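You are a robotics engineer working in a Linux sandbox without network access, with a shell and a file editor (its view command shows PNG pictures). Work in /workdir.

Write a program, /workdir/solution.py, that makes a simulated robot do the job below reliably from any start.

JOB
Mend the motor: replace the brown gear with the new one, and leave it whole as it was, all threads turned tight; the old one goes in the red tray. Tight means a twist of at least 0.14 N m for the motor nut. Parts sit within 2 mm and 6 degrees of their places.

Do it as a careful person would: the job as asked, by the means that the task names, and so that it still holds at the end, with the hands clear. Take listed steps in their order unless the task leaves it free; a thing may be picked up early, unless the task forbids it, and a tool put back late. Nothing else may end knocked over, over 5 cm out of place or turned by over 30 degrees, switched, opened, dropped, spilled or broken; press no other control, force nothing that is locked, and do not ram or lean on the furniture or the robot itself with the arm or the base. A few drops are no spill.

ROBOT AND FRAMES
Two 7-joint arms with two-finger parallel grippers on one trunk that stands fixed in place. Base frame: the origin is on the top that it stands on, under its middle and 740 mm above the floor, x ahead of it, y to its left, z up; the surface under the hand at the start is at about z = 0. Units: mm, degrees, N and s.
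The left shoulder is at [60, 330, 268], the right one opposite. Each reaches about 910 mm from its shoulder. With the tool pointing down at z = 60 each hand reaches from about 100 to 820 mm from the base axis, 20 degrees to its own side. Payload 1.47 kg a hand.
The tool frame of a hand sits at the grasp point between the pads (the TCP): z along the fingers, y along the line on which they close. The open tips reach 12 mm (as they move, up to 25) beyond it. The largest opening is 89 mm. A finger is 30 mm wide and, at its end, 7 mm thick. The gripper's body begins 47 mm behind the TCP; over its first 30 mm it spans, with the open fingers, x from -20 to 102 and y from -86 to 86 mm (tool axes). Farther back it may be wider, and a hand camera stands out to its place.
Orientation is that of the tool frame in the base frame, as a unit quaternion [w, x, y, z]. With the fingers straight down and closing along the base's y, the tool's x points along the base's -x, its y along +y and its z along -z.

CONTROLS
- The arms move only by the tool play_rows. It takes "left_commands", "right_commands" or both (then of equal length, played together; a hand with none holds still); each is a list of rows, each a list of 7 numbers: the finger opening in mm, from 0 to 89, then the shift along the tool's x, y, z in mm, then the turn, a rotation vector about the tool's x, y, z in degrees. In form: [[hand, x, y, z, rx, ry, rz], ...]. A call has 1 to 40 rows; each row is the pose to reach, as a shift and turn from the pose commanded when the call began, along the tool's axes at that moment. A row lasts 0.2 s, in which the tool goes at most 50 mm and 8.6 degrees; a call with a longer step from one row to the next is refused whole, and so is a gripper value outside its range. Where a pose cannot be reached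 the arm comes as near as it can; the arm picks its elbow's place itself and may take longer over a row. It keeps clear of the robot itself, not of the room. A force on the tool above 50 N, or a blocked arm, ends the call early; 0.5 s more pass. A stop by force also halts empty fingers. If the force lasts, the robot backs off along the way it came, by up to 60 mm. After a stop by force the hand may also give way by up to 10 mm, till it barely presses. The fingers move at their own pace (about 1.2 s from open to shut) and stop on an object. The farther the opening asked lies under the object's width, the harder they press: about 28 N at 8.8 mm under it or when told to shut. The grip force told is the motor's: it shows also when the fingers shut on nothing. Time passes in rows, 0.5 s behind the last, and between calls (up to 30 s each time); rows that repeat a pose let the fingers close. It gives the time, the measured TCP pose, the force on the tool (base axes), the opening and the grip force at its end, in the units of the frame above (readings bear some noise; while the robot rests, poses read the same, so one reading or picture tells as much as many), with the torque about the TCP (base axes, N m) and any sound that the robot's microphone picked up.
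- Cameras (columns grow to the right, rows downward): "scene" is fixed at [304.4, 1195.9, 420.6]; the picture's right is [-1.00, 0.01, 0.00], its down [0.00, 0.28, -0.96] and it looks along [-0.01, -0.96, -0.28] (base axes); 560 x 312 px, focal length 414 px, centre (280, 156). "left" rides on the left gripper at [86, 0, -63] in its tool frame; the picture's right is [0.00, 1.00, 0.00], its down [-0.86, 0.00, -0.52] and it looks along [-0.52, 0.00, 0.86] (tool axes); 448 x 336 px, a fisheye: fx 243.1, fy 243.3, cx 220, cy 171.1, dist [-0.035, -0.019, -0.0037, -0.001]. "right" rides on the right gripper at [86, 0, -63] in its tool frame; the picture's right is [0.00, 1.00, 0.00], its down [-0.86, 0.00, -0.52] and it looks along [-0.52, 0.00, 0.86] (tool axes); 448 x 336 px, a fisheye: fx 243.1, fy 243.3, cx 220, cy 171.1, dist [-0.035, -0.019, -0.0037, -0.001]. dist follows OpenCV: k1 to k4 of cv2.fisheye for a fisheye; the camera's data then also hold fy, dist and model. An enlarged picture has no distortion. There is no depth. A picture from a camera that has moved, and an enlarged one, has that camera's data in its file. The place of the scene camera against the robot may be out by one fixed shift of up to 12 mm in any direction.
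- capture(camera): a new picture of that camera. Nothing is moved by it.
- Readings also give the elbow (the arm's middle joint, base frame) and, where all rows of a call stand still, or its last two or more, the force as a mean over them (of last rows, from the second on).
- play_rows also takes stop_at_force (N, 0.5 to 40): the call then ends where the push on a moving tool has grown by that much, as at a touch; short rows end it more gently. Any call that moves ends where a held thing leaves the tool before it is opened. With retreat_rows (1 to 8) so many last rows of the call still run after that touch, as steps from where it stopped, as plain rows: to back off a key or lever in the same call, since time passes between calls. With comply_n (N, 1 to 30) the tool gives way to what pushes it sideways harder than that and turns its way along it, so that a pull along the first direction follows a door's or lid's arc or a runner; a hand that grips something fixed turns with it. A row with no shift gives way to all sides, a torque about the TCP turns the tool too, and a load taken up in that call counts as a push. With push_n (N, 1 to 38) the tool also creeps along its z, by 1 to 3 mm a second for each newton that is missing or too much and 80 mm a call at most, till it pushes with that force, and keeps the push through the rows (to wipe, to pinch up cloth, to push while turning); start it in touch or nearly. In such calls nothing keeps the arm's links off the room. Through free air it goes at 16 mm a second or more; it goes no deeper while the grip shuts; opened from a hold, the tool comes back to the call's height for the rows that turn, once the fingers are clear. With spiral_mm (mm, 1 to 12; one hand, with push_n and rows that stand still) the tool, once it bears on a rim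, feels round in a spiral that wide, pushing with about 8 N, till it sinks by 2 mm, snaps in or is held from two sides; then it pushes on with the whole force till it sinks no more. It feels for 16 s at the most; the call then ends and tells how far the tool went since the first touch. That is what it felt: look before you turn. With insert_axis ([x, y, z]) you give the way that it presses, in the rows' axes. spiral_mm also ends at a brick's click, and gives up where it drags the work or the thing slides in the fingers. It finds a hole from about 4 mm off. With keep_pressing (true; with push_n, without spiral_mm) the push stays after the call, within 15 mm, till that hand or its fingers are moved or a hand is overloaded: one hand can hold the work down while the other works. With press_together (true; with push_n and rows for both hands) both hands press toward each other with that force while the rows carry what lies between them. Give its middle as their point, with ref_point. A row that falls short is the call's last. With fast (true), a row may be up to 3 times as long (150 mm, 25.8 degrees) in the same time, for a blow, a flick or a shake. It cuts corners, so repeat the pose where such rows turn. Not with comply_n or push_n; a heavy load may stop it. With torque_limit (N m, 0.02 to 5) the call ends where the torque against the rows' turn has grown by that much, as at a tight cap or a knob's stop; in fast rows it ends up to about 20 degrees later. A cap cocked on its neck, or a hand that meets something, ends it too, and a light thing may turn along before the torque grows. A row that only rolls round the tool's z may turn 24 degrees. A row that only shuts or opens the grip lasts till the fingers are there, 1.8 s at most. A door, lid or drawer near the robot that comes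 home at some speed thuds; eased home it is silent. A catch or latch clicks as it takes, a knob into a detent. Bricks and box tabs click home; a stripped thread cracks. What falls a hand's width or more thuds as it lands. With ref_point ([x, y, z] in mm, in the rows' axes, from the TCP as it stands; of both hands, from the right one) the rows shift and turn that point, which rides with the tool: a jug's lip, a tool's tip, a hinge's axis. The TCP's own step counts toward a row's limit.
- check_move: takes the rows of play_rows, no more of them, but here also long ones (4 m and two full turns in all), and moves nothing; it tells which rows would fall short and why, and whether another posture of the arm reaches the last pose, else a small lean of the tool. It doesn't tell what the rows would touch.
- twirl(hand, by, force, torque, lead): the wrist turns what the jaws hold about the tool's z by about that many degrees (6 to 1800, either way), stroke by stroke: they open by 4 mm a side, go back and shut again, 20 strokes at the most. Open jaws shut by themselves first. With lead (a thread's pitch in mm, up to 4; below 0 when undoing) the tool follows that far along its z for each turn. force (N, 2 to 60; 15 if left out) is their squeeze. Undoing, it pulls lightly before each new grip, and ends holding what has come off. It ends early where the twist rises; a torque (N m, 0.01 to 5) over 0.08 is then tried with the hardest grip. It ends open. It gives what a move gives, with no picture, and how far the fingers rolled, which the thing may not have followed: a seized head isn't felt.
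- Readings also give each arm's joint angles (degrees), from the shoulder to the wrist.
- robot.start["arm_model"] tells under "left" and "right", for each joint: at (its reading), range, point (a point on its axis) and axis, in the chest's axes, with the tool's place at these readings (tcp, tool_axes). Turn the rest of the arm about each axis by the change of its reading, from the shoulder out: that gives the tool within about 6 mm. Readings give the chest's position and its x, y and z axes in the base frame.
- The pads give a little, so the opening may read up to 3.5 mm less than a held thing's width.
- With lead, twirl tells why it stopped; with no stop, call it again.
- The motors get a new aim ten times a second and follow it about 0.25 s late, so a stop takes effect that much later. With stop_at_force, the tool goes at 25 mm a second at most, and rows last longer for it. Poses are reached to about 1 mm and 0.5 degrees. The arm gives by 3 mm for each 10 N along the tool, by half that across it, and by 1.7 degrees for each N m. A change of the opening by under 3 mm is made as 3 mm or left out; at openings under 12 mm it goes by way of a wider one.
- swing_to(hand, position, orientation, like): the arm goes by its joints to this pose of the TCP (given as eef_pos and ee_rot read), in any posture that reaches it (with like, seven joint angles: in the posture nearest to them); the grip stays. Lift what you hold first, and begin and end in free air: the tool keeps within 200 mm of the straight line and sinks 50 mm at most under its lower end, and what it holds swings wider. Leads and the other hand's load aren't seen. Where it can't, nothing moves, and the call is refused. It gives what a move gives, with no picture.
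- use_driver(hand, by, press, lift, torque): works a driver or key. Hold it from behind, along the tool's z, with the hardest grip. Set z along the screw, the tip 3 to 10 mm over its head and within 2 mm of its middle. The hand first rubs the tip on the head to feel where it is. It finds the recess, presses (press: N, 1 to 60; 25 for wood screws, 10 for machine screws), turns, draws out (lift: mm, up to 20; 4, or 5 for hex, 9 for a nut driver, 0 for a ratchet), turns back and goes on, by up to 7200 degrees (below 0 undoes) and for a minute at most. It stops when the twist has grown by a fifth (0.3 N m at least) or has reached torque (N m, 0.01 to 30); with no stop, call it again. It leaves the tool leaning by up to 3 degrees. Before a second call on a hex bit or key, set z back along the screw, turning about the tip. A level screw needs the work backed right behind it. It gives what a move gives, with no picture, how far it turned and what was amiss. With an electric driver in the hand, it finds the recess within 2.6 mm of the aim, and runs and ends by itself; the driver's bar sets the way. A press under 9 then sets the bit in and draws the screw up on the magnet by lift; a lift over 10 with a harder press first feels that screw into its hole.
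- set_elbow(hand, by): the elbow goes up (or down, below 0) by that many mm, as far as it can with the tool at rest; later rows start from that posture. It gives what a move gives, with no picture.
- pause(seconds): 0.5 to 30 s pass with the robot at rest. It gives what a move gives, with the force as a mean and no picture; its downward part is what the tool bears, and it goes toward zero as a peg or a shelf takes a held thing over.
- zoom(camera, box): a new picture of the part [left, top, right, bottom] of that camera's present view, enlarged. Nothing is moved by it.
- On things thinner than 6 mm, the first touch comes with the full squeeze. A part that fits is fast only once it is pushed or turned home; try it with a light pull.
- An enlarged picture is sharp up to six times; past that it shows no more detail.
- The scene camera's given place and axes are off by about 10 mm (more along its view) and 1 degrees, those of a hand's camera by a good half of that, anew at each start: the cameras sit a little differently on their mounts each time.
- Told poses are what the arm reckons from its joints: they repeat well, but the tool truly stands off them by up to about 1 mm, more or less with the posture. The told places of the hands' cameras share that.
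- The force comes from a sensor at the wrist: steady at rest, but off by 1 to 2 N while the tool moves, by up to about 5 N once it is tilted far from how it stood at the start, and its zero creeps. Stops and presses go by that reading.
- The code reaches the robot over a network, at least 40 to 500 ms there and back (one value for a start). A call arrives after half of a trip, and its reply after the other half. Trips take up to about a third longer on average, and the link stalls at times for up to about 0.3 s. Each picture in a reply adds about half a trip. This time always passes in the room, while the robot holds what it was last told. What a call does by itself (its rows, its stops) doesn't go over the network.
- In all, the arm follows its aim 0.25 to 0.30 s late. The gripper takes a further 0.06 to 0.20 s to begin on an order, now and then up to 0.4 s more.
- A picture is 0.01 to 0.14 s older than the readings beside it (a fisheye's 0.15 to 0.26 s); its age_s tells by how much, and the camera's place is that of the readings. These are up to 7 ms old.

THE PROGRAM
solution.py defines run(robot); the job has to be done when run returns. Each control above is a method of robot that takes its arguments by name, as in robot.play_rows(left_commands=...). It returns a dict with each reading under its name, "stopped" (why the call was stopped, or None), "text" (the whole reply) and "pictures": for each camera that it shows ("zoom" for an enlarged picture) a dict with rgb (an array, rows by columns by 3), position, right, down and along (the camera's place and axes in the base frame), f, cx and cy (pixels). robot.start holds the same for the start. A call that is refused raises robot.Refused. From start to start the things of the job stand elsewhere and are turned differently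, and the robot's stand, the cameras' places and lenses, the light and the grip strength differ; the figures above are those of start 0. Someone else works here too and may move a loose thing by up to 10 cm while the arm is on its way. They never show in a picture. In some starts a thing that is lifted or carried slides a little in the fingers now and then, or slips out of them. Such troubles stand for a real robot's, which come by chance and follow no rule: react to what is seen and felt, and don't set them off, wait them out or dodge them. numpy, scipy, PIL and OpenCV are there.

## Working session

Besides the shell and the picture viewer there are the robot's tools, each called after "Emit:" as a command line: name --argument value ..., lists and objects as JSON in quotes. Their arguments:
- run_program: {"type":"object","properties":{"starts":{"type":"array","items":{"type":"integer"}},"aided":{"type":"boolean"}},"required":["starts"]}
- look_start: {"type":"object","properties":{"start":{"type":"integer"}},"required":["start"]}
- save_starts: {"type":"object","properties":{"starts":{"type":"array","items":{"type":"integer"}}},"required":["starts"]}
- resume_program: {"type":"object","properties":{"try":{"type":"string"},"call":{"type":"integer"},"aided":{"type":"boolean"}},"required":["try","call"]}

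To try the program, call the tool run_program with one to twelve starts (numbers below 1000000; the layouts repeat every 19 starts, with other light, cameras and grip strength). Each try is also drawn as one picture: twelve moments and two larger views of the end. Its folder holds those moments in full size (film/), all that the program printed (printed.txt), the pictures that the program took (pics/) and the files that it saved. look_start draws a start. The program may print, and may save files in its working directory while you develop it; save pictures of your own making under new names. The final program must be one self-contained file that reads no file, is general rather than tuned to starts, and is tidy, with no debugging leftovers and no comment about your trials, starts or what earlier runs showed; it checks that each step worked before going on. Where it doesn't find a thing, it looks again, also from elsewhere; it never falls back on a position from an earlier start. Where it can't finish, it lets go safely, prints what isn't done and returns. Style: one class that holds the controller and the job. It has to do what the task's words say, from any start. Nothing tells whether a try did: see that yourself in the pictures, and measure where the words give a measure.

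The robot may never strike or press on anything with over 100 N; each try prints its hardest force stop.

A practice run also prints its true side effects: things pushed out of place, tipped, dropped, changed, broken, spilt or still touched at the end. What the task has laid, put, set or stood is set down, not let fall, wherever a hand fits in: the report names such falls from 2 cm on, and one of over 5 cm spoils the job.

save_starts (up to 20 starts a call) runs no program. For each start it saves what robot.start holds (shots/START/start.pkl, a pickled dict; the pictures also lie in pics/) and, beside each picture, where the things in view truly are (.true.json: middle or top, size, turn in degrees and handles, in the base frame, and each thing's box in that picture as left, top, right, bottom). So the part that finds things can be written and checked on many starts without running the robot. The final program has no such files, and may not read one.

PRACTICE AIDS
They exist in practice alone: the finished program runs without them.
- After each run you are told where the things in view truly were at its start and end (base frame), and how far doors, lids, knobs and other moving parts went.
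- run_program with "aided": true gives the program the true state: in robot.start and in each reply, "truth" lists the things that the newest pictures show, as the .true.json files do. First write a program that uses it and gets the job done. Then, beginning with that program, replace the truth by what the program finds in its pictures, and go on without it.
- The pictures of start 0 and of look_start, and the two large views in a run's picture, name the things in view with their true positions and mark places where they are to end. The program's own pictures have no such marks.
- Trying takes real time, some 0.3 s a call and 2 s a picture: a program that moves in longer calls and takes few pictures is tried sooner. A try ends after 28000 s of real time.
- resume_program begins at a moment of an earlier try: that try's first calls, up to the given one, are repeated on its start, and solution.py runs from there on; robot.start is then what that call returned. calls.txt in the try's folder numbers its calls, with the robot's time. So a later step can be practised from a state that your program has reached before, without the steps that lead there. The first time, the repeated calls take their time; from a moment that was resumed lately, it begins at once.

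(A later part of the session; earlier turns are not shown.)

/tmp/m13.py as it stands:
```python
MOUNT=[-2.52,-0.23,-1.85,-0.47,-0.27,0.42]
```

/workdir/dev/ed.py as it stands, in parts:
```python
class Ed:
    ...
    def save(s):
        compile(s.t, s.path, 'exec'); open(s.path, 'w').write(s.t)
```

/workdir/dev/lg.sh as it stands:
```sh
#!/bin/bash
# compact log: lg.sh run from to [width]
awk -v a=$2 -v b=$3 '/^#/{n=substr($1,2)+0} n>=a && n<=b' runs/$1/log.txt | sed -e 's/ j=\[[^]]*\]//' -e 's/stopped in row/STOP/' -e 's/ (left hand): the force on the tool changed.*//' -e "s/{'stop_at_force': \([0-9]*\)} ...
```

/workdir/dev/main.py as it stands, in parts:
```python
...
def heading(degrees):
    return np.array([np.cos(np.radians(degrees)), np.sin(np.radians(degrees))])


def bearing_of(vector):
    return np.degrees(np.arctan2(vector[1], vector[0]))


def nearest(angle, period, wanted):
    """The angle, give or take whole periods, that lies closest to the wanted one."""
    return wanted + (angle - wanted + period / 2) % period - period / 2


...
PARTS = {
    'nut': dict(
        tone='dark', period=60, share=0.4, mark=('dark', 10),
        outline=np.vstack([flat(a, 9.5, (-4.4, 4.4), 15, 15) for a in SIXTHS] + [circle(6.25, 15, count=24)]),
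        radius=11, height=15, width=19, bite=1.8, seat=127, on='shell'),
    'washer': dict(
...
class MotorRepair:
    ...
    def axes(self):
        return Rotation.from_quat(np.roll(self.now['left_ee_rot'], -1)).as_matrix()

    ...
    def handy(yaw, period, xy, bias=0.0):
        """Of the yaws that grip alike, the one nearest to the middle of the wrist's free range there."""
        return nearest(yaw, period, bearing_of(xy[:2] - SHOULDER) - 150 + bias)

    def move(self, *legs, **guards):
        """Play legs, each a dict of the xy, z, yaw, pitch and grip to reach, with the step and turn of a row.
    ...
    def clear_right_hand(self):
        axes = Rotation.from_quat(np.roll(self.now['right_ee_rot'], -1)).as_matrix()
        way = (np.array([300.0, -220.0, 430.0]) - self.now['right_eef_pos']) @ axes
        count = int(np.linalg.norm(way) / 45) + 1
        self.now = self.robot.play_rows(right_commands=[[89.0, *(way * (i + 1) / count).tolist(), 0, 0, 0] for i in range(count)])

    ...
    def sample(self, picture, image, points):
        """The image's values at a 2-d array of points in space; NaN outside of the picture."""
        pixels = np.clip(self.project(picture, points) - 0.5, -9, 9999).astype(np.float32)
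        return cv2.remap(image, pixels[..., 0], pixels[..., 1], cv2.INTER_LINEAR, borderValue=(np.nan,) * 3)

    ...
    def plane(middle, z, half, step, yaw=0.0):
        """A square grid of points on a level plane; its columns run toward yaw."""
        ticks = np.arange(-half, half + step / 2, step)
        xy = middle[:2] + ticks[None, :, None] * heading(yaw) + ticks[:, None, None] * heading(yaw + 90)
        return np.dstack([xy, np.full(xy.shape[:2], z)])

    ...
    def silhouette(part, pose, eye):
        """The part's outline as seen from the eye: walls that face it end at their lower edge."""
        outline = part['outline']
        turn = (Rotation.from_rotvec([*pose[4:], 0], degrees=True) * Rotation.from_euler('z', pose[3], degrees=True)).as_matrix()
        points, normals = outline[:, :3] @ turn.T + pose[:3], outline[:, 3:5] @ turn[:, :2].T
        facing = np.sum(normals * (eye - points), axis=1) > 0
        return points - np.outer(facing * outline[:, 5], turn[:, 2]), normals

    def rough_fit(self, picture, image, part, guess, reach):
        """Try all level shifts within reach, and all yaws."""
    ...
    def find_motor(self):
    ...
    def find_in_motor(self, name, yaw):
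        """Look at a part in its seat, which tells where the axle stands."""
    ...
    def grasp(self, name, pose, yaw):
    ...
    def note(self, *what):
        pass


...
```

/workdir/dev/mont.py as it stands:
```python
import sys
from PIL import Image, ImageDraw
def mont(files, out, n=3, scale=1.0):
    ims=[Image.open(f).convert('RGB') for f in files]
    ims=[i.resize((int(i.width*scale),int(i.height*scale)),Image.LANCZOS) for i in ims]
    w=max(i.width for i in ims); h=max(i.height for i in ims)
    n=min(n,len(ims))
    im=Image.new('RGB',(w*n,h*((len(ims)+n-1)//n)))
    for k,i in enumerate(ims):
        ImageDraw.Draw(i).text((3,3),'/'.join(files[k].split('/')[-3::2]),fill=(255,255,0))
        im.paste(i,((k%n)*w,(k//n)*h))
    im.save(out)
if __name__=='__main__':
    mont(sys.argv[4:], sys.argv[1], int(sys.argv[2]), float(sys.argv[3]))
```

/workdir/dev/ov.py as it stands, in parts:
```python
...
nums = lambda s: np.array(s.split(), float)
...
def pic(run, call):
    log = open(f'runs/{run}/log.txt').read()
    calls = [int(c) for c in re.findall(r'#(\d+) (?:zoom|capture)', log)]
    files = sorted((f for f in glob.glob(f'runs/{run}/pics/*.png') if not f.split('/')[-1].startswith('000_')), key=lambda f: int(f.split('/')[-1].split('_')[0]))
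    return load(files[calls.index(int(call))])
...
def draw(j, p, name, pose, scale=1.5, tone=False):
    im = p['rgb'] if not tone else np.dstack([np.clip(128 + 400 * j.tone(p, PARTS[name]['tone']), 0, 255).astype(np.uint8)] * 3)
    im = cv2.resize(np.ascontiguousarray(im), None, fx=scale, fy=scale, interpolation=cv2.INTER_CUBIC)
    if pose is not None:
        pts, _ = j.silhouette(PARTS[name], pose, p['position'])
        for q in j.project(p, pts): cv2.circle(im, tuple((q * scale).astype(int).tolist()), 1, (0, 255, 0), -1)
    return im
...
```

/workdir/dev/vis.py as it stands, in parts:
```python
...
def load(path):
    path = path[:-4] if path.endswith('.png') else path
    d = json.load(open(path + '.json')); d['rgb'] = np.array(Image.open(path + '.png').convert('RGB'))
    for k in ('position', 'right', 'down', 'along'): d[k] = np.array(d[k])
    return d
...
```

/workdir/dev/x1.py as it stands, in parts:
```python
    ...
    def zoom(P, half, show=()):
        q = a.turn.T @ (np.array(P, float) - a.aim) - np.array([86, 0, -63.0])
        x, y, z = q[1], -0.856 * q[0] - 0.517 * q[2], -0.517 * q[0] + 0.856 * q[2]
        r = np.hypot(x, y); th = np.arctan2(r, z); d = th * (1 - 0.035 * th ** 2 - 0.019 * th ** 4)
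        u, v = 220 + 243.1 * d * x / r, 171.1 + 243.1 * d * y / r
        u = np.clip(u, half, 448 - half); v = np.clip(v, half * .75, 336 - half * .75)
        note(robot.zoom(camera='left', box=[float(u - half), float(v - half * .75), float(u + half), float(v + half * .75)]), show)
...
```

Emit:
resume_program --try "020_start13" --call 126 --aided true

```text
start 13: the program ran to its end; ended at 429 s after 135 calls; force stops 0; side effects: none; picture: runs/022_start13/film.png
truly, at the start (base frame, mm): gear middle [451.0, 532.0, 26.0], turned -135.0 degrees; motor shell middle [262.0, 296.0, 83.0], turned -135.0 degrees; red axle washer middle [262.0, 296.0, 124.0], turned -135.0 degrees; motor nut middle [262.0, 296.0, 134.0], turned -135.0 degrees; red tray top [539.0, 585.0, 16.0], turned -135.0 degrees; hub motor leaflet middle [476.0, 167.0, 133.0], turned -136.0 degrees; motor core middle [262.0, 296.0, 74.0], turned -135.0 degrees; motor parts board middle [409.0, 398.0, 10.0], turned -135.0 degrees
truly, at the end (base frame, mm): gear middle [244.0, 316.0, 81.0], turned -135.0 degrees; gear middle [255.0, 270.0, 81.0], turned -135.0 degrees; gear middle [289.0, 303.0, 81.0], turned -135.0 degrees; blue gear retainer middle [404.0, 471.0, 19.0], turned -138.0 degrees; axle bearing middle [459.0, 418.0, 16.0], turned -135.0 degrees; motor shell middle [405.0, 355.0, 51.0], turned -135.0 degrees; red axle washer middle [508.0, 415.0, 15.0], turned -138.0 degrees; motor nut middle [479.0, 449.0, 20.0], turned 16.0 degrees; brown gear middle [542.0, 585.0, 22.0], turned -135.0 degrees; red tray top [539.0, 585.0, 16.0], turned -135.0 degrees; motor parts board middle [409.0, 397.0, 10.0], turned -135.0 degrees; motor core middle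 [262.0, 296.0, 74.0], turned -135.0 degrees; hub motor leaflet middle [476.0, 167.0, 133.0], turned -136.0 degrees; red tray middle [539.0, 585.0, 24.0], turned -135.0 degrees; purple plug middle [775.0, 413.0, 6.0], turned 45.0 degrees; red lead middle [782.0, 286.0, 3.0]
```

```bash
cd /workdir && grep -E "WIDTH|zoom .*y-?[0-9]|Error" runs/022_start13/log.txt | cut -c1-140
```

```text
    WIDTH retainer -135 22.0
#11 zoom blue gear retainer [404.0, 471.0, 19.0] y-134.0 t0
    WIDTH retainer -130 22.0
    WIDTH retainer -125 21.6
    WIDTH retainer -120 21.2
    WIDTH retainer -115 20.4
#35 zoom blue gear retainer [404.0, 471.0, 19.0] y-138.0 t0
    WIDTH bearing -135 28.0
#44 zoom axle bearing [459.0, 418.0, 16.0] y-135.0 t0
    WIDTH bearing -130 28.0
    WIDTH bearing -125 27.6
    WIDTH bearing -120 26.8
    WIDTH bearing -115 27.6
    WIDTH washer -135 24.8
    WIDTH washer -130 24.8
#83 zoom red axle washer [508.0, 415.0, 15.0] y-135.0 t0
    WIDTH washer -125 24.4
    WIDTH washer -120 24.0
#95 zoom red axle washer [509.0, 415.0, 15.0] y-135.0 t0
    WIDTH washer -115 23.2
#101 zoom red axle washer [508.0, 415.0, 15.0] y-138.0 t0
    WIDTH shell -135 44.0
    WIDTH shell -130 43.6
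#116 zoom gear [289.0, 303.0, 81.0] y-135.0 t0
    WIDTH shell -125 43.2
#122 zoom gear [244.0, 316.0, 81.0] y-135.0 t0; gear [255.0, 270.0, 81.0] y-135.0 t0
    WIDTH shell -120 42.4
    WIDTH shell -115 43.2
```

```bash
cd /workdir && cat > /tmp/x.py <<'EOF'

def _exp(self):
    self.mount = np.array(MOUNT); self.motor = xy = np.array([263.0, 296.7]); self.home = -133.6
    self.grip = 0; self.yaw = nearest(bearing_of(self.axes[:, 1]) - 90, 360, -180); self.turn = Rotation.from_matrix(self.axes)
    def read(tag):
        m = [self.now['left_moment'][2]]
        for k in range(3): self.now = self.robot.pause(seconds=0.5); m.append(self.now['left_moment'][2])
        t = self.robot.zoom(camera='left', box=[150, 100, 290, 240])['truth']; t = t if isinstance(t, list) else t['things']
        self.note('READ', tag, bearing_of(self.axes[:, 1]) - 90, np.array(m), self.now['left_gripper_width'], self.force, str([(o['centre'][2], o['yaw']) for o in t if o['name'] == 'motor nut']))
    self.note('START', self.yaw)
    yaw = nearest(self.yaw, 60, -145)
    self.move(dict(grip=28), dict(xy=xy), dict(yaw=yaw), dict(grip=0), {}); read('gripped')
    for k in range(1, 9):
        self.move(dict(yaw=yaw - 2 * k), {}); read(-2 * k)
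    self.move(dict(grip=28), dict(yaw=yaw - 10), dict(grip=0), {}); read('regrip'); yaw -= 10
    for k in range(1, 13):
        self.move(dict(yaw=yaw + 2 * k), {}); read(2 * k)
MotorRepair.mend = _exp
EOF
cat dev/main.py dev/hook.py /tmp/m13.py /tmp/x.py > solution.py
```

```text
(no output)
```

Emit:
resume_program --try "020_start13" --call 213 --aided true

```text
start 13: the program ran to its end; ended at 522 s after 112 calls; force stops 1, the hardest at 60 N; side effects: hm core is still touched; picture: runs/023_start13/film.png
truly, at the start (base frame, mm): gear middle [451.0, 532.0, 26.0], turned -135.0 degrees; motor shell middle [262.0, 296.0, 83.0], turned -135.0 degrees; red axle washer middle [262.0, 296.0, 124.0], turned -135.0 degrees; motor nut middle [262.0, 296.0, 134.0], turned -135.0 degrees; red tray top [539.0, 585.0, 16.0], turned -135.0 degrees; hub motor leaflet middle [476.0, 167.0, 133.0], turned -136.0 degrees; motor core middle [262.0, 296.0, 74.0], turned -135.0 degrees; motor parts board middle [409.0, 398.0, 10.0], turned -135.0 degrees
truly, at the end (base frame, mm): gear middle [244.0, 315.0, 81.0], turned -135.0 degrees; gear middle [256.0, 270.0, 81.0], turned -135.0 degrees; gear middle [289.0, 303.0, 81.0], turned -135.0 degrees; blue gear retainer middle [259.0, 301.0, 101.0], turned -144.0 degrees; axle bearing middle [454.0, 422.0, 16.0], turned -135.0 degrees; motor shell middle [405.0, 354.0, 51.0], turned -135.0 degrees; red axle washer middle [509.0, 414.0, 15.0], turned -135.0 degrees; motor nut middle [479.0, 449.0, 20.0], turned 16.0 degrees; brown gear middle [542.0, 584.0, 22.0], turned -135.0 degrees; red tray top [539.0, 585.0, 16.0], turned -135.0 degrees; motor core middle [263.0, 296.0, 74.0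], turned -135.0 degrees; motor parts board middle [409.0, 397.0, 10.0], turned -135.0 degrees; hub motor leaflet middle [556.0, 110.0, 133.0], turned -147.0 degrees; red tray middle [539.0, 585.0, 24.0], turned -135.0 degrees
```

```bash
cd /workdir && grep -E "READ|START|Error" runs/023_start13/log.txt | cut -c1-140; grep "^#212" runs/020_start13/log.txt; grep -m1 "^#24 " runs/020_start13/log.txt
```

```text
    START -326.17
    READ gripped 34.3 [-0.01 -0.01 -0.01 -0.01] 28.0 [ 0.4  0.1 -0.1] [(20.0, 16.0)]
    READ -2 33.61 [-0.01 -0.02 -0.02 -0.02] 0.0 [ 0.3  0.1 -0.3] [(20.0, 16.0)]
    READ -4 33.61 [-0.02 -0.01 -0.02 -0.02] 0.0 [0.  0.1 0. ] [(20.0, 16.0)]
    READ -6 33.61 [-0.02 -0.01 -0.01 -0.01] 0.0 [-0.1  0.  -0.4] [(20.0, 16.0)]
    READ -8 33.61 [-0.02 -0.02 -0.02 -0.01] 0.0 [ 0.1  0.1 -0.3] [(20.0, 16.0)]
    READ -10 33.61 [-0.02 -0.01 -0.01 -0.01] 0.0 [-0.1  0.  -0.3] [(20.0, 16.0)]
    READ -12 33.61 [-0.01 -0.01 -0.01 -0.01] 0.0 [-0.1  0.2 -0.3] [(20.0, 16.0)]
    READ -14 33.61 [-0.01 -0.01 -0.01 -0.01] 0.0 [-0.1  0.  -0.1] [(20.0, 16.0)]
    READ -16 33.61 [-0.01 -0.02 -0.01 -0.01] 0.0 [ 0.2  0.1 -0.2] [(20.0, 16.0)]
    READ regrip 34.08 [-0.02 -0.01 -0.02 -0.01] 28.0 [-0.1  0.   0.1] [(20.0, 16.0)]
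    READ 2 34.08 [-0.01 -0.01 -0.02 -0.02] 0.0 [-0.4 -0.1  0. ] [(20.0, 16.0)]
    READ 4 34.08 [-0.01 -0.02 -0.02 -0.01] 0.0 [-0.1  0.  -0.1] [(20.0, 16.0)]
    READ 6 34.08 [-0.01 -0.02 -0.01 -0.02] 0.0 [ 0.1 -0.1 -0.4] [(20.0, 16.0)]
    READ 8 34.08 [-0.02 -0.02 -0.01 -0.01] 0.0 [-0.1 -0.3  0.1] [(20.0, 16.0)]
    READ 10 34.08 [-0.02 -0.01 -0.01 -0.02] 0.0 [-0.3  0.  -0.1] [(20.0, 16.0)]
    READ 12 34.08 [-0.02 -0.02 -0.01 -0.01] 0.0 [-0.3 -0.2 -0.2] [(20.0, 16.0)]
    READ 14 34.08 [-0.01 -0.01 -0.02 -0.01] 0.0 [-0.3 -0.1 -0.4] [(20.0, 16.0)]
    READ 16 34.08 [-0.01 -0.02 -0.01 -0.01] 0.0 [-0.4 -0.1 -0.3] [(20.0, 16.0)]
    READ 18 34.08 [-0.02 -0.02 -0.01 -0.02] 0.0 [-0.2  0.1 -0.2] [(20.0, 16.0)]
    READ 20 34.08 [-0.01 -0.01 -0.01  0.  ] 0.0 [-0.2 -0.2 -0.4] [(20.0, 16.0)]
    READ 22 34.08 [-0.01 -0.01 -0.01 -0.01] 0.0 [-0.1 -0.2  0. ] [(20.0, 16.0)]
    READ 24 34.08 [-0.01 -0.01 -0.01 -0.01] 0.0 [-0.1 -0.1 -0.1] [(20.0, 16.0)]
#212 t=463.2 play {'torque_limit': 0.12} p=[263.0, 296.5, 153.4] y=96.5 F=[-1.1, -0.3, 0.3] Mz=-0.18 w=18.8 j=[19, -57, -10, 171, -10, 66, -66] stopped in row 19 (left hand): the torque grew by the amount asked; the commanded pose is now the measured one
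#24 t=35.2 play  p=[262.1, 295.8, 154.8] y=-104.1 F=[3.7, -6.0, -5.7] Mz=0.0 w=18.8 j=[-8, -59, 18, 171, 16, 68, 71] 
```

```bash
cd /workdir && cat > /tmp/x.py <<'EOF'

def _exp(self):
    self.clear_right_hand(); self.find_motor()
    pose = self.find_in_motor('nut', self.yaw)
    start = self.handy(pose[3] - 90, 60, self.motor, -30)
    self.grasp('nut', np.r_[self.motor, pose[2:]], start)
    xy = self.motor
    def read(tag):
        m = [self.now['left_moment'][2]]
        for k in range(2): self.now = self.robot.pause(seconds=0.5); m.append(self.now['left_moment'][2])
        self.note('READ', tag, nearest(bearing_of(self.axes[:, 1]) - 90, 360, -180), np.array(m), self.now['left_gripper_width'], self.force)
    def truth(tag):
        t = self.robot.zoom(camera='left', box=[150, 100, 290, 240])['truth']; t = t if isinstance(t, list) else t['things']
        self.note('TRUTH', tag, str([(o['name'], o['centre'][2], o['yaw']) for o in t if o['name'] in ('motor nut', 'motor shell')]))
    read('gripped'); truth('start')
    for k in range(1, 8):
        self.move(dict(yaw=start + 2 * k), {}); read(f'undo {2 * k}')
    truth('undone 14')
    self.move(dict(yaw=start + 60), dict(grip=28), dict(yaw=start + 60), dict(grip=0), {}); truth('undone 60')
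    self.move(dict(yaw=start + 24), {})
    for k in range(-7, 8):
        self.move(dict(yaw=start - 3 * k), {}); read(f'tighten {3 * k}')
        if k % 2: truth('')
    self.move(dict(grip=28), dict(yaw=start - 15), dict(grip=0), {}); read('regrip'); truth('tightened'); start -= 15
    for k in range(1, 8):
        self.move(dict(yaw=start + 2 * k), {}); read(f'undo {2 * k}')
    truth('end')
MotorRepair.mend = _exp
EOF
cat dev/main.py dev/hook.py /tmp/x.py > solution.py
```

```text
(no output)
```

Emit:
run_program --starts '[13,5]' --aided true

```text
start 13: the program ran to its end; ended at 131 s after 128 calls; force stops 0; side effects: hm nut is still touched; picture: runs/024_start13/film.png
truly, at the start (base frame, mm): gear middle [451.0, 532.0, 26.0], turned -135.0 degrees; motor shell middle [262.0, 296.0, 83.0], turned -135.0 degrees; red axle washer middle [262.0, 296.0, 124.0], turned -135.0 degrees; motor nut middle [262.0, 296.0, 134.0], turned -135.0 degrees; red tray top [539.0, 585.0, 16.0], turned -135.0 degrees; hub motor leaflet middle [476.0, 167.0, 133.0], turned -136.0 degrees; motor core middle [262.0, 296.0, 74.0], turned -135.0 degrees; motor parts board middle [409.0, 398.0, 10.0], turned -135.0 degrees
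truly, at the end (base frame, mm): gear middle [451.0, 532.0, 26.0], turned -135.0 degrees; motor shell middle [262.0, 296.0, 83.0], turned -135.0 degrees; red axle washer middle [262.0, 296.0, 124.0], turned -135.0 degrees; motor nut middle [262.0, 296.0, 134.0], turned -137.0 degrees; red tray top [539.0, 585.0, 16.0], turned -135.0 degrees; motor core middle [262.0, 296.0, 74.0], turned -135.0 degrees; motor parts board middle [409.0, 398.0, 10.0], turned -135.0 degrees; hub motor leaflet middle [476.0, 167.0, 133.0], turned -136.0 degrees; red tray middle [539.0, 585.0, 24.0], turned -135.0 degrees

start 5: the program ran to its end; ended at 85 s after 45 calls; force stops 0; side effects: none; picture: runs/024_start5/film.png
truly, at the start (base frame, mm): gear middle [486.0, 426.0, 26.0], turned -135.0 degrees; motor shell middle [298.0, 190.0, 83.0], turned -135.0 degrees; red axle washer middle [298.0, 190.0, 124.0], turned -135.0 degrees; motor nut middle [298.0, 190.0, 134.0], turned -135.0 degrees; red tray top [575.0, 479.0, 16.0], turned -135.0 degrees; hub motor leaflet middle [501.0, 34.0, 133.0], turned -135.0 degrees; motor core middle [298.0, 190.0, 74.0], turned -135.0 degrees; red tray middle [575.0, 479.0, 24.0], turned -135.0 degrees
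truly, at the end (base frame, mm): gear middle [486.0, 426.0, 26.0], turned -135.0 degrees; motor shell middle [298.0, 190.0, 83.0], turned -135.0 degrees; red axle washer middle [298.0, 190.0, 124.0], turned -135.0 degrees; motor nut middle [298.0, 190.0, 134.0], turned -135.0 degrees; red tray top [575.0, 479.0, 16.0], turned -135.0 degrees
FAILED RuntimeError('the motor was not found') 45
```

```bash
cd /workdir && paste <(grep -E "READ|TRUTH|Error" runs/024_start13/log.txt | sed -e 's/  */ /g' -e 's/motor //g' | cut -c1-75) <(grep -E "READ|TRUTH|Error" runs/024_start5/log.txt | sed -e 's/  */ /g' -e 's/motor //g' | cut -c1-75)
```

```text
 READ gripped -164.83 [0.02 0.02 0.01] 18.8 [ 0.4 -0.9 0.2]	 raise RuntimeError('the was not found')
 TRUTH start [('shell', 83.0, -135.0), ('nut', 134.0, -135.0)]	RuntimeError: the was not found
 READ undo 2 -162.86 [-0.08 -0.04 -0.02] 18.8 [0.2 0. 0.1]	
 READ undo 4 -160.77 [-0.08 -0.03 -0.03] 18.8 [0.3 0.2 0.2]	
 READ undo 6 -158.8 [-0.05 -0.02 -0.02] 18.8 [0.4 0.2 0.4]	
 READ undo 8 -156.82 [-0.03 -0.02 -0.02] 18.8 [0. 0.2 0.6]	
 READ undo 10 -154.82 [-0.03 -0.02 -0.01] 18.8 [0.2 0.3 0.3]	
 READ undo 12 -152.71 [-0.03 -0.01 -0.01] 18.8 [0.6 0. 0.4]	
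 READ undo 14 -150.57 [-0.02 -0.01 0. ] 18.8 [0.6 0.3 0.4]	
 TRUTH undone 14 [('shell', 83.0, -135.0), ('nut', 134.0, -121.0)]	
 TRUTH undone 60 [('shell', 83.0, -135.0), ('nut', 135.0, -74.0)]	
 READ tighten -21 -143.64 [ 0.03 -0.01 -0.02] 19.2 [-0.3 0.6 0.7]	
 TRUTH [('shell', 83.0, -135.0), ('nut', 134.0, -113.0)]	
 READ tighten -18 -146.9 [-0.01 -0.01 -0.01] 19.2 [-0.6 0. 0.2]	
 READ tighten -15 -149.51 [ 0.02 0. -0.01] 19.2 [-0.5 0.8 0.5]	
 TRUTH [('shell', 83.0, -135.0), ('nut', 134.0, -119.0)]	
 READ tighten -12 -152.82 [0.06 0.05 0.04] 19.2 [ 1.3 0. -0.1]	
 READ tighten -9 -155.63 [0.08 0.05 0.01] 19.2 [0.7 0.2 0.6]	
 TRUTH [('shell', 83.0, -135.0), ('nut', 134.0, -125.0)]	
 READ tighten -6 -158.68 [0.04 0.04 0.07] 19.2 [ 1.5 -0.2 -0.2]	
 READ tighten -3 -161.58 [ 0.11 0.03 -0.05] 19.2 [-0.5 0. 0.9]	
 TRUTH [('shell', 83.0, -135.0), ('nut', 134.0, -131.0)]	
 READ tighten 0 -164.49 [0.03 0.12 0.01] 19.2 [0.2 0.9 0.6]	
 READ tighten 3 -167.71 [0.11 0.09 0.05] 19.2 [0.5 0.7 0.9]	
 TRUTH [('shell', 83.0, -135.0), ('nut', 134.0, -137.0)]	
 READ tighten 6 -170.36 [0.22 0.09 0.01] 19.2 [0.2 0.1 0.8]	
 READ tighten 9 -173.58 [0.32 0.03 0.01] 19.2 [-0.3 -0.2 0.8]	
 TRUTH [('shell', 83.0, -135.0), ('nut', 134.0, -143.0)]	
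 READ tighten 12 -176.45 [0.4 0.29 0.24] 19.2 [ 1.2 -0.1 -0.1]	
 READ tighten 15 -179.31 [0.29 0.2 0.16] 19.2 [ 0.3 0. -0.1]	
 TRUTH [('shell', 83.0, -135.0), ('nut', 134.0, -148.0)]	
 READ tighten 18 -182.18 [0.37 0.38 0.12] 19.2 [0.2 0.4 0.6]	
 READ tighten 21 -185.39 [0.44 0.26 0.2 ] 19.6 [ 0.8 -0.1 0.4]	
 TRUTH [('shell', 83.0, -135.0), ('nut', 134.0, -152.0)]	
 READ regrip -180.11 [-0.2 -0.26 -0.3 ] 19.2 [ 0.5 -0.6 -0.2]	
 TRUTH tightened [('shell', 83.0, -135.0), ('nut', 134.0, -152.0)]	
 READ undo 2 -177.82 [-0.28 -0.22 -0.22] 19.2 [ 1.7 -0.5 -0.1]	
 READ undo 4 -175.99 [-0.15 -0.05 -0.06] 19.2 [-1.2 0.7 0.5]	
 READ undo 6 -174.04 [-0.32 -0.2 -0.1 ] 19.2 [ 1.9 0.4 -0.3]	
 READ undo 8 -171.74 [-0.23 -0.23 -0.17] 19.2 [ 1.5 -0.5 0.1]	
 READ undo 10 -170.02 [-0.06 -0.1 -0.14] 19.2 [ 1.2 -0.3 -0.1]	
 READ undo 12 -167.71 [-0.19 -0.09 -0.09] 19.2 [-1.4 0.5 1.1]	
 READ undo 14 -165.75 [ 0. -0.1 0.04] 19.2 [ 0.3 -0.1 -0.1]	
 TRUTH end [('shell', 83.0, -135.0), ('nut', 134.0, -137.0)]	
```

```bash
cd /workdir; dev/lg.sh 024_start5 1 45 120 | grep -v "^#[0-9]* zoom" | cut -c1-120; ls runs/024_start5/pics/*left.png; python3 dev/mont.py /tmp/m.png 4 1 $(ls runs/024_start5/pics/*left.png | tail -4) && echo ok
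```

```text
#1 t=2.8 play p=[340.8, 504.5, 395.9] y=-0.0 F=[0.0, 0.1, -0.2] Mz=0.0 w=88.8 
#2 t=4.4 swin {'position': [340.0, 390.0, 400.0]} p=[339.4, 389.9, 400.3] y=-45.3 F=[0.6, -1.1, -0.9] Mz=0.0 w=88.8 
#3 t=5.5 play p=[339.8, 389.7, 399.8] y=-45.1 F=[0.2, -0.5, -0.8] Mz=0.0 w=88.8 
#4 capture gear [486.0, 426.0, 26.0] y-135.0 t0; motor shell [298.0, 190.0, 83.0] y-135.0 t0; red axle washer [298.0, 19
 fit shell loose=1 share=0.06 [20.76 -5.24 49.03 -6.72 -2.15 9.36] [ 4.76 8.26 5.03 -6.72 -2.15 9.36]
 fit shell loose=0 share=0.07 [32.09 -4.85 44. -5.13 0. 0. ] [16.09 8.65 0. -5.13 0. 0. ]
 fit shell loose=1 share=0.08 [48.64 -2.21 31.98 -2.09 1.83 1.23] [ 7.14 -6.71 -12.02 -2.09 1.83 1.23]
 fit shell loose=0 share=0.08 [58.44 9.31 44. -0.02 0. 0. ] [16.94 4.81 0. -0.02 0. 0. ]
 fit shell loose=1 share=0.15 [ 25.75 55.43 19.69 -13.09 -5.24 -4.25] [ 6.75 -24.07 -24.31 -13.09 -5.24 -4.25]
 fit shell loose=0 share=0.11 [ 38.26 85.56 44. -15.35 0. 0. ] [ 19.26 6.06 0. -15.35 0. 0. ]
 fit shell loose=1 share=0.08 [635.99 796.86 39.83 11.46 -1.15 -2.78] [-5.51 -4.14 -4.17 11.46 -1.15 -2.78]
 fit shell loose=0 share=0.06 [626.96 794.98 44. 15.03 0. 0. ] [-14.54 -6.02 0. 15.03 0. 0. ]
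 fit shell loose=1 share=0.33 [303.47 197.26 34.72 -14.79 2.67 0.98] [ 0.97 -8.24 -9.28 -14.79 2.67 0.98]
 fit shell loose=0 share=0.25 [304.77 199.02 44. -14.24 0. 0. ] [ 2.27 -6.48 0. -14.24 0. 0. ]
 fit shell loose=1 share=0.18 [663.37 301.73 41.2 26.14 -1.27 -5.38] [29.37 16.73 -2.8 26.14 -1.27 -5.38]
 fit shell loose=0 share=0.14 [652.63 304.85 44. 24.35 0. 0. ] [18.63 19.85 0. 24.35 0. 0. ]
 fit shell loose=1 share=0.07 [605.51 459.42 25.6 -9.66 -2.98 -5.39] [ 31.51 -16.08 -18.4 -9.66 -2.98 -5.39]
 fit shell loose=0 share=0.06 [583.86 461.82 44. -8.35 0. 0. ] [ 9.86 -13.68 0. -8.35 0. 0. ]
 fit shell loose=1 share=0.07 [698.68 832.04 44.96 6.79 3.8 0.46] [ 0.18 23.54 0.96 6.79 3.8 0.46]
 fit shell loose=0 share=0.08 [700.22 827.62 44. 6.68 0. 0. ] [ 1.72 19.12 0. 6.68 0. 0. ]
#13 t=25.4 swin {'position': [440.0, 440.0, 380.0]} p=[440.2, 439.9, 379.7] y=-90.0 F=[0.1, 0.1, -1.0] Mz=0.01 w=88.8 
#14 t=26.6 play p=[440.2, 439.7, 379.9] y=-89.9 F=[0.0, 0.1, -1.1] Mz=0.01 w=88.8 
#15 capture red tray [575.0, 479.0, 24.0] y-135.0 t0
 fit shell loose=1 share=0.33 [306.38 186.95 34.46 -15.21 0.43 -0.38] [ -6.12 -13.05 -9.54 -15.21 0.43 -0.38]
 fit shell loose=0 share=0.31 [309.54 195.04 44. -15.05 0. 0. ] [ -2.96 -4.96 0. -15.05 0. 0. ]
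 fit shell loose=1 share=0.00 [12.6 90.6 44. 27. 0. 0. ] [-16.4 15.1 0. 27. 0. 0. ]
 fit shell loose=0 share=0.00 [12.6 90.6 44. 27. 0. 0. ] [-16.4 15.1 0. 27. 0. 0. ]
 fit shell loose=1 share=0.17 [696.47 348.54 39.01 -4.92 2.66 -2.82] [13.47 15.04 -4.99 -4.92 2.66 -2.82]
 fit shell loose=0 share=0.15 [688.77 347.43 44. -6.43 0. 0. ] [ 5.77 13.93 0. -6.43 0. 0. ]
 fit shell loose=1 share=0.00 [12.6 90.9 44. 24. 0. 0. ] [-16.4 -20.6 0. 24. 0. 0. ]
 fit shell loose=0 share=0.00 [12.6 90.9 44. 24. 0. 0. ] [-16.4 -20.6 0. 24. 0. 0. ]
 fit shell loose=1 share=0.00 [ 35.7 127.6 44. 3. 0. 0. ] [ 6.7 -9.4 0. 3. 0. 0. ]
 fit shell loose=0 share=0.00 [ 35.7 127.6 44. 3. 0. 0. ] [ 6.7 -9.4 0. 3. 0. 0. ]
 fit shell loose=1 share=0.15 [517.2 478.01 72.93 -15.82 1.88 -22.95] [ 21.7 -9.99 28.93 -15.82 1.88 -22.95]
 fit shell loose=0 share=0.11 [489.8 474.27 44. -15.61 0. 0. ] [ -5.7 -13.73 0. -15.61 0. 0. ]
 fit shell loose=1 share=0.10 [597.46 500.97 38.06 -25.13 5.32 -4.43] [-10.54 14.47 -5.94 -25.13 5.32 -4.43]
 fit shell loose=0 share=0.10 [588.67 494.21 44. -25.52 0. 0. ] [-19.33 7.71 0. -25.52 0. 0. ]
 fit shell loose=1 share=0.07 [521.49 406.09 58.61 11.98 -18.62 4.35] [-29.51 -24.91 14.61 11.98 -18.62 4.35]
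 fit shell loose=0 share=0.07 [529.16 430. 44. 19.58 0. 0. ] [-21.84 -1. 0. 19.58 0. 0. ]
#24 t=45.7 swin {'position': [330.0, 220.0, 400.0]} p=[329.7, 219.5, 399.4] y=-135.2 F=[-0.2, 0.6, -0.7] Mz=-0.02 w=88.8
#25 t=46.9 play p=[329.9, 219.6, 399.9] y=-135.1 F=[-0.1, 0.7, -0.4] Mz=-0.03 w=88.8 
#26 capture hub motor leaflet [501.0, 34.0, 133.0] y-135.0 t0
 fit shell loose=1 share=0.14 [-123.95 -15.85 14.32 1.28 -3. 5.43] [-50.45 -4.85 -29.68 1.28 -3. 5.43]
 fit shell loose=0 share=0.10 [-77.86 9.75 44. -1.03 0. 0. ] [-4.36 20.75 0. -1.03 0. 0. ]
 fit shell loose=1 share=0.17 [29.17 45.93 48.07 20.06 -2.78 -0.69] [18.67 -3.07 4.07 20.06 -2.78 -0.69]
 fit shell loose=0 share=0.11 [24.97 47.43 44. 20.17 0. 0. ] [14.47 -1.57 0. 20.17 0. 0. ]
 fit shell loose=1 share=0.15 [376.99 -46.18 47.67 -9.41 3.49 0.21] [-17.51 3.82 3.67 -9.41 3.49 0.21]
 fit shell loose=0 share=0.10 [377.39 -54.25 44. -10.22 0. 0. ] [-17.11 -4.25 0. -10.22 0. 0. ]
 fit shell loose=1 share=0.15 [ 64.47 -23.82 56.42 -28.58 -1.72 -1.35] [ -7.53 -9.82 12.42 -28.58 -1.72 -1.35]
 fit shell loose=0 share=0.10 [ 51.13 -31.38 44. -28.92 0. 0. ] [-20.87 -17.38 0. -28.92 0. 0. ]
 fit shell loose=1 share=0.03 [659.86 260.88 49.81 9.87 8.06 -4.16] [ 7.36 24.38 5.81 9.87 8.06 -4.16]
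 fit shell loose=0 share=0.04 [658.89 250.35 44. 11.95 0. 0. ] [ 6.39 13.85 0. 11.95 0. 0. ]
 fit shell loose=1 share=0.11 [11.12 62.06 57.65 2.87 -2.67 -0.82] [36.62 -0.44 13.65 2.87 -2.67 -0.82]
 fit shell loose=0 share=0.08 [-4.29 56.55 44. 0.18 0. 0. ] [21.21 -5.95 0. 0.18 0. 0. ]
 fit shell loose=1 share=0.03 [-10.16 -34.49 54.83 -10.12 -9.01 -0.1 ] [ 28.84 21.51 10.83 -10.12 -9.01 -0.1 ]
 fit shell loose=0 share=0.01 [-21.89 -29.6 44. -11.28 0. 0. ] [ 17.11 26.4 0. -11.28 0. 0. ]
 fit shell loose=1 share=0.12 [-98.42 -9.97 24.09 2.96 -4.47 -3.23] [-17.42 -42.47 -19.91 2.96 -4.47 -3.23]
 fit shell loose=0 share=0.10 [-78. 12.01 44. -3.87 0. 0. ] [ 3. -20.49 0. -3.87 0. 0. ]
#35 t=67.2 swin {'position': [300.0, 520.0, 380.0]} p=[299.7, 520.6, 380.0] y=-45.0 F=[0.6, -0.8, -1.1] Mz=0.01 w=88.8 
#36 t=68.5 play p=[299.8, 520.5, 379.9] y=-45.0 F=[0.5, -0.9, -1.1] Mz=0.0 w=88.8 
#37 capture 
 fit shell loose=1 share=0.06 [563.44 486.42 54.68 -16.62 -2.14 -10.53] [ 8.44 -8.08 10.68 -16.62 -2.14 -10.53]
 fit shell loose=0 share=0.06 [559.96 487.25 44. -18.91 0. 0. ] [ 4.96 -7.25 0. -18.91 0. 0. ]
 fit shell loose=1 share=0.10 [515.28 564.92 48.29 2.21 5.16 -9.1 ] [15.78 17.92 4.29 2.21 5.16 -9.1 ]
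 fit shell loose=0 share=0.07 [504.74 557.95 44. 2.43 0. 0. ] [ 5.24 10.95 0. 2.43 0. 0. ]
 fit shell loose=1 share=0.14 [441.34 487.34 36.47 15.72 -1.35 -4.4 ] [-13.16 -17.66 -7.53 15.72 -1.35 -4.4 ]
 fit shell loose=0 share=0.11 [431.3 491.04 44. 16.3 0. 0. ] [-23.2 -13.96 0. 16.3 0. 0. ]
 fit shell loose=1 share=0.17 [619.17 360.66 60.15 16.93 3.54 2. ] [-21.33 10.16 16.15 16.93 3.54 2. ]
 fit shell loose=0 share=0.15 [638.23 345.96 44. 14.38 0. 0. ] [-2.27 -4.54 0. 14.38 0. 0. ]
 fit shell loose=1 share=0.03 [628.68 892.39 43.86 -5.97 -0.02 -0.14] [12.18 21.39 -0.14 -5.97 -0.02 -0.14]
 fit shell loose=0 share=0.03 [628.59 892.08 44. -6.01 0. 0. ] [12.09 21.08 0. -6.01 0. 0. ]
 fit shell loose=1 share=0.11 [745.14 774.18 27.43 -2.57 -11.3 -10.53] [ 53.64 -8.32 -16.57 -2.57 -11.3 -10.53]
 fit shell loose=0 share=0.08 [708.79 776.98 44. 3.84 0. 0. ] [17.29 -5.52 0. 3.84 0. 0. ]
 fit shell loose=1 share=0.07 [703.06 581.72 41.18 -8.99 0. 1.28] [ -7.94 -10.28 -2.82 -8.99 0. 1.28]
 fit shell loose=0 share=0.07 [700.63 581.97 44. -8.48 0. 0. ] [-10.37 -10.03 0. -8.48 0. 0. ]
 fit shell loose=1 share=0.08 [590.38 462.16 48.11 -16.62 -4.77 -1.72] [-17.12 -9.84 4.11 -16.62 -4.77 -1.72]
 fit shell loose=0 share=0.07 [592.56 467.21 44. -16.21 0. 0. ] [-14.94 -4.79 0. -16.21 0. 0. ]
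Traceback (most recent call last):
 File "solution.py", line 851, in run
 job.mend()
 ~~~~~~~~^^
 File "solution.py", line 856, in _exp
 self.clear_right_hand(); self.find_motor()
 ~~~~~~~~~~~~~~~^^
 File "solution.py", line 434, in find_motor
 raise RuntimeError('the motor was not found')
RuntimeError: the motor was not found

runs/024_start5/pics/000_left.png
runs/024_start5/pics/005_left.png
runs/024_start5/pics/019_left.png
runs/024_start5/pics/033_left.png
runs/024_start5/pics/047_left.png
ok
```

View /tmp/m.png

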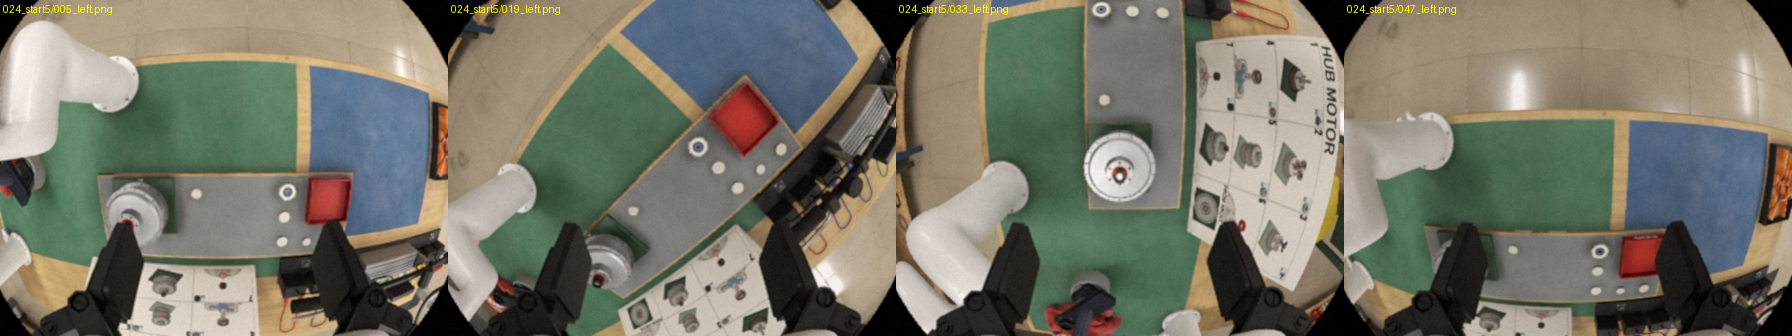

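```bash
cd /workdir && cat > /tmp/t.py <<'EOF'
import sys, json; sys.path.insert(0,'dev')
from ov import *
cases = []
for i in range(19):
    st = pickle.load(open(f'shots/{i}/start.pkl', 'rb'))
    M = [o['centre'][:2] for o in json.load(open(f"shots/{i}/pics/000_scene.true.json"))['things'] if o['name'] == 'motor shell'][0]
    for c in ('left', 'right'): cases.append((st['pictures'][c], np.array(M)))
    for r in glob.glob(f'runs/0*_start{i}'):
        if r[5:8] < '016' : continue
        fs = sorted(glob.glob(r + '/pics/*_left.png'))[1:5 if '024' in r else 2]
        for f in fs:
            if int(f.split('/')[-1][:3]) < 50 and r[5:8] not in ('021', '022', '023'): cases.append((load(f), np.array(M)))
j = MotorRepair(R); old = MotorRepair.tone
def tone(p, name):
    r, g, b = cv2.split(cv2.GaussianBlur(p['rgb'].astype(np.float32), (0, 0), 0.8))
    if name == 'green': return -0.3 * np.log(g + 8)
    if name == 'mix': return -0.3 * np.log(g + 8) + (np.maximum(np.maximum(r, g), b) - np.minimum(np.minimum(r, g), b)) / (r + g + b + 30)
    return old(p, name)
MotorRepair.tone = staticmethod(tone)
def blobs(picture, tone, z, radius, gap, k, around, half):
    grid = j.plane(around, z, half, 1.5)
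    image = j.sample(picture, j.tone(picture, tone), grid)
    image = np.where(np.isnan(image), np.nanmedian(image), image).astype(np.float32)
    inner = cv2.GaussianBlur(image, (0, 0), radius / 2.5)
    turns = [np.round(heading(a) * (radius + g) / 1.5).astype(int) for a in range(0, 360, 30) for g in gap]
    smooth = cv2.GaussianBlur(image, (0, 0), 2)
    score = inner - np.sort([np.roll(smooth, tuple(t), (0, 1)) for t in turns], axis=0)[-k]
    peaks = np.argwhere((score == cv2.dilate(score, np.ones((15, 15)))) & (score > 0.025))
    return [grid[i, k, :2] for i, k in sorted(peaks, key=lambda p: -score[tuple(p)])]
print(len(cases))
for cfg in (('red', 125, 12, (9,), 4), ('green', 130, 14, (12,), 2), ('green', 130, 14, (12, 22), 4), ('mix', 130, 14, (12, 22), 4), ('mix', 130, 14, (14,), 2), ('mix', 130, 14, (12, 22, 32), 8)):
    ranks, errs = [], []
    for p, M in cases:
        b = blobs(p, *cfg, np.array([380, 320.]), 300); d = [np.linalg.norm(q - M) for q in b]
        k = [i for i, v in enumerate(d) if v < 26]; ranks.append(k[0] if k else 99); errs.append(d[k[0]] if k else 0)
    print(cfg, ''.join(str(r) if r < 10 else '+' if r < 99 else '-' for r in ranks), round(max(errs)))
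EOF
python3 /tmp/t.py
```

```text
68
('red', 125, 12, (9,), 4) 0411040002000-0010005002-03012010300400300400010601232400010-00-10-0 26
('green', 130, 14, (12,), 2) 0011-20101100-1000103-31-01013021110+00100111032102033210020-10-00-1 24
('green', 130, 14, (12, 22), 4) 0133-40103100-2000104-63-21014021310+0020051002210233231002--10-01-1 21
('mix', 130, 14, (12, 22), 4) 0300-40004000-1000105-21-01014001210+0030051010240100231002--10-00-1 24
('mix', 130, 14, (14,), 2) 0000-30003000-1000105-21-00014001110+0030050000230101221000--10-0--1 25
('mix', 130, 14, (12, 22, 32), 8) 0677-70008000-3001107567-12115232410+2081081040243122281202--21-02-1 26
```

```bash
cd /workdir && cat > /tmp/t.py <<'EOF'
import sys, json; sys.path.insert(0,'dev')
from ov import *
j = MotorRepair(R)
log = open('runs/024_start5/log.txt').read()
tiles = []
for call, rest in re.findall(r'#(\d+) zoom[^\n]*\n((?:    [^\n]*\n)*)', log):
    name, loose, share, pose, d = re.findall(r'fit (\w+) loose=(\d) share=(\S+) \[([^\]]*)\] \[([^\]]*)\]', rest)[0]
    guess = nums(pose) - nums(d); p = pic('024_start5', call); part = PARTS['shell']; image = j.tone(p, 'dark')
    pose = j.rough_fit(p, image, part, guess, 22)
    points, normals = j.silhouette(part, pose, p['position'])
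    step = j.sample(p, image, (points - 0.9 * normals)[None]) - j.sample(p, image, (points + 0.9 * normals)[None])
    print(call, share, round(float(np.clip(np.nan_to_num(step), -0.05, 0.15).mean() / .15), 2), end=' | ')
    if call in ('9', '16'): tiles.append(draw(j, p, 'shell', pose, 1))
Image.fromarray(np.hstack(tiles)).save('/tmp/m.png')
EOF
rm /tmp/m.png; python3 /tmp/t.py
```

```text
5 0.06 0.22 | 6 0.08 0.26 | 7 0.15 0.42 | 8 0.08 0.21 | 9 0.33 0.57 | 10 0.18 0.44 | 11 0.07 0.26 | 12 0.07 0.22 | 16 0.33 0.74 | 17 0.00 0.15 | 18 0.17 0.41 | 19 0.00 0.16 | 20 0.00 0.15 | 21 0.15 0.3 | 22 0.10 0.33 | 23 0.07 0.22 | 27 0.14 0.37 | 28 0.17 0.35 | 29 0.15 0.42 | 30 0.15 0.39 | 31 0.03 0.24 | 32 0.11 0.3 | 33 0.03 0.18 | 34 0.12 0.32 | 38 0.06 0.22 | 39 0.10 0.28 | 40 0.14 0.28 | 41 0.17 0.51 | 42 0.03 0.19 | 43 0.11 0.34 | 44 0.07 0.2 | 45 0.08 0.28 | 
```

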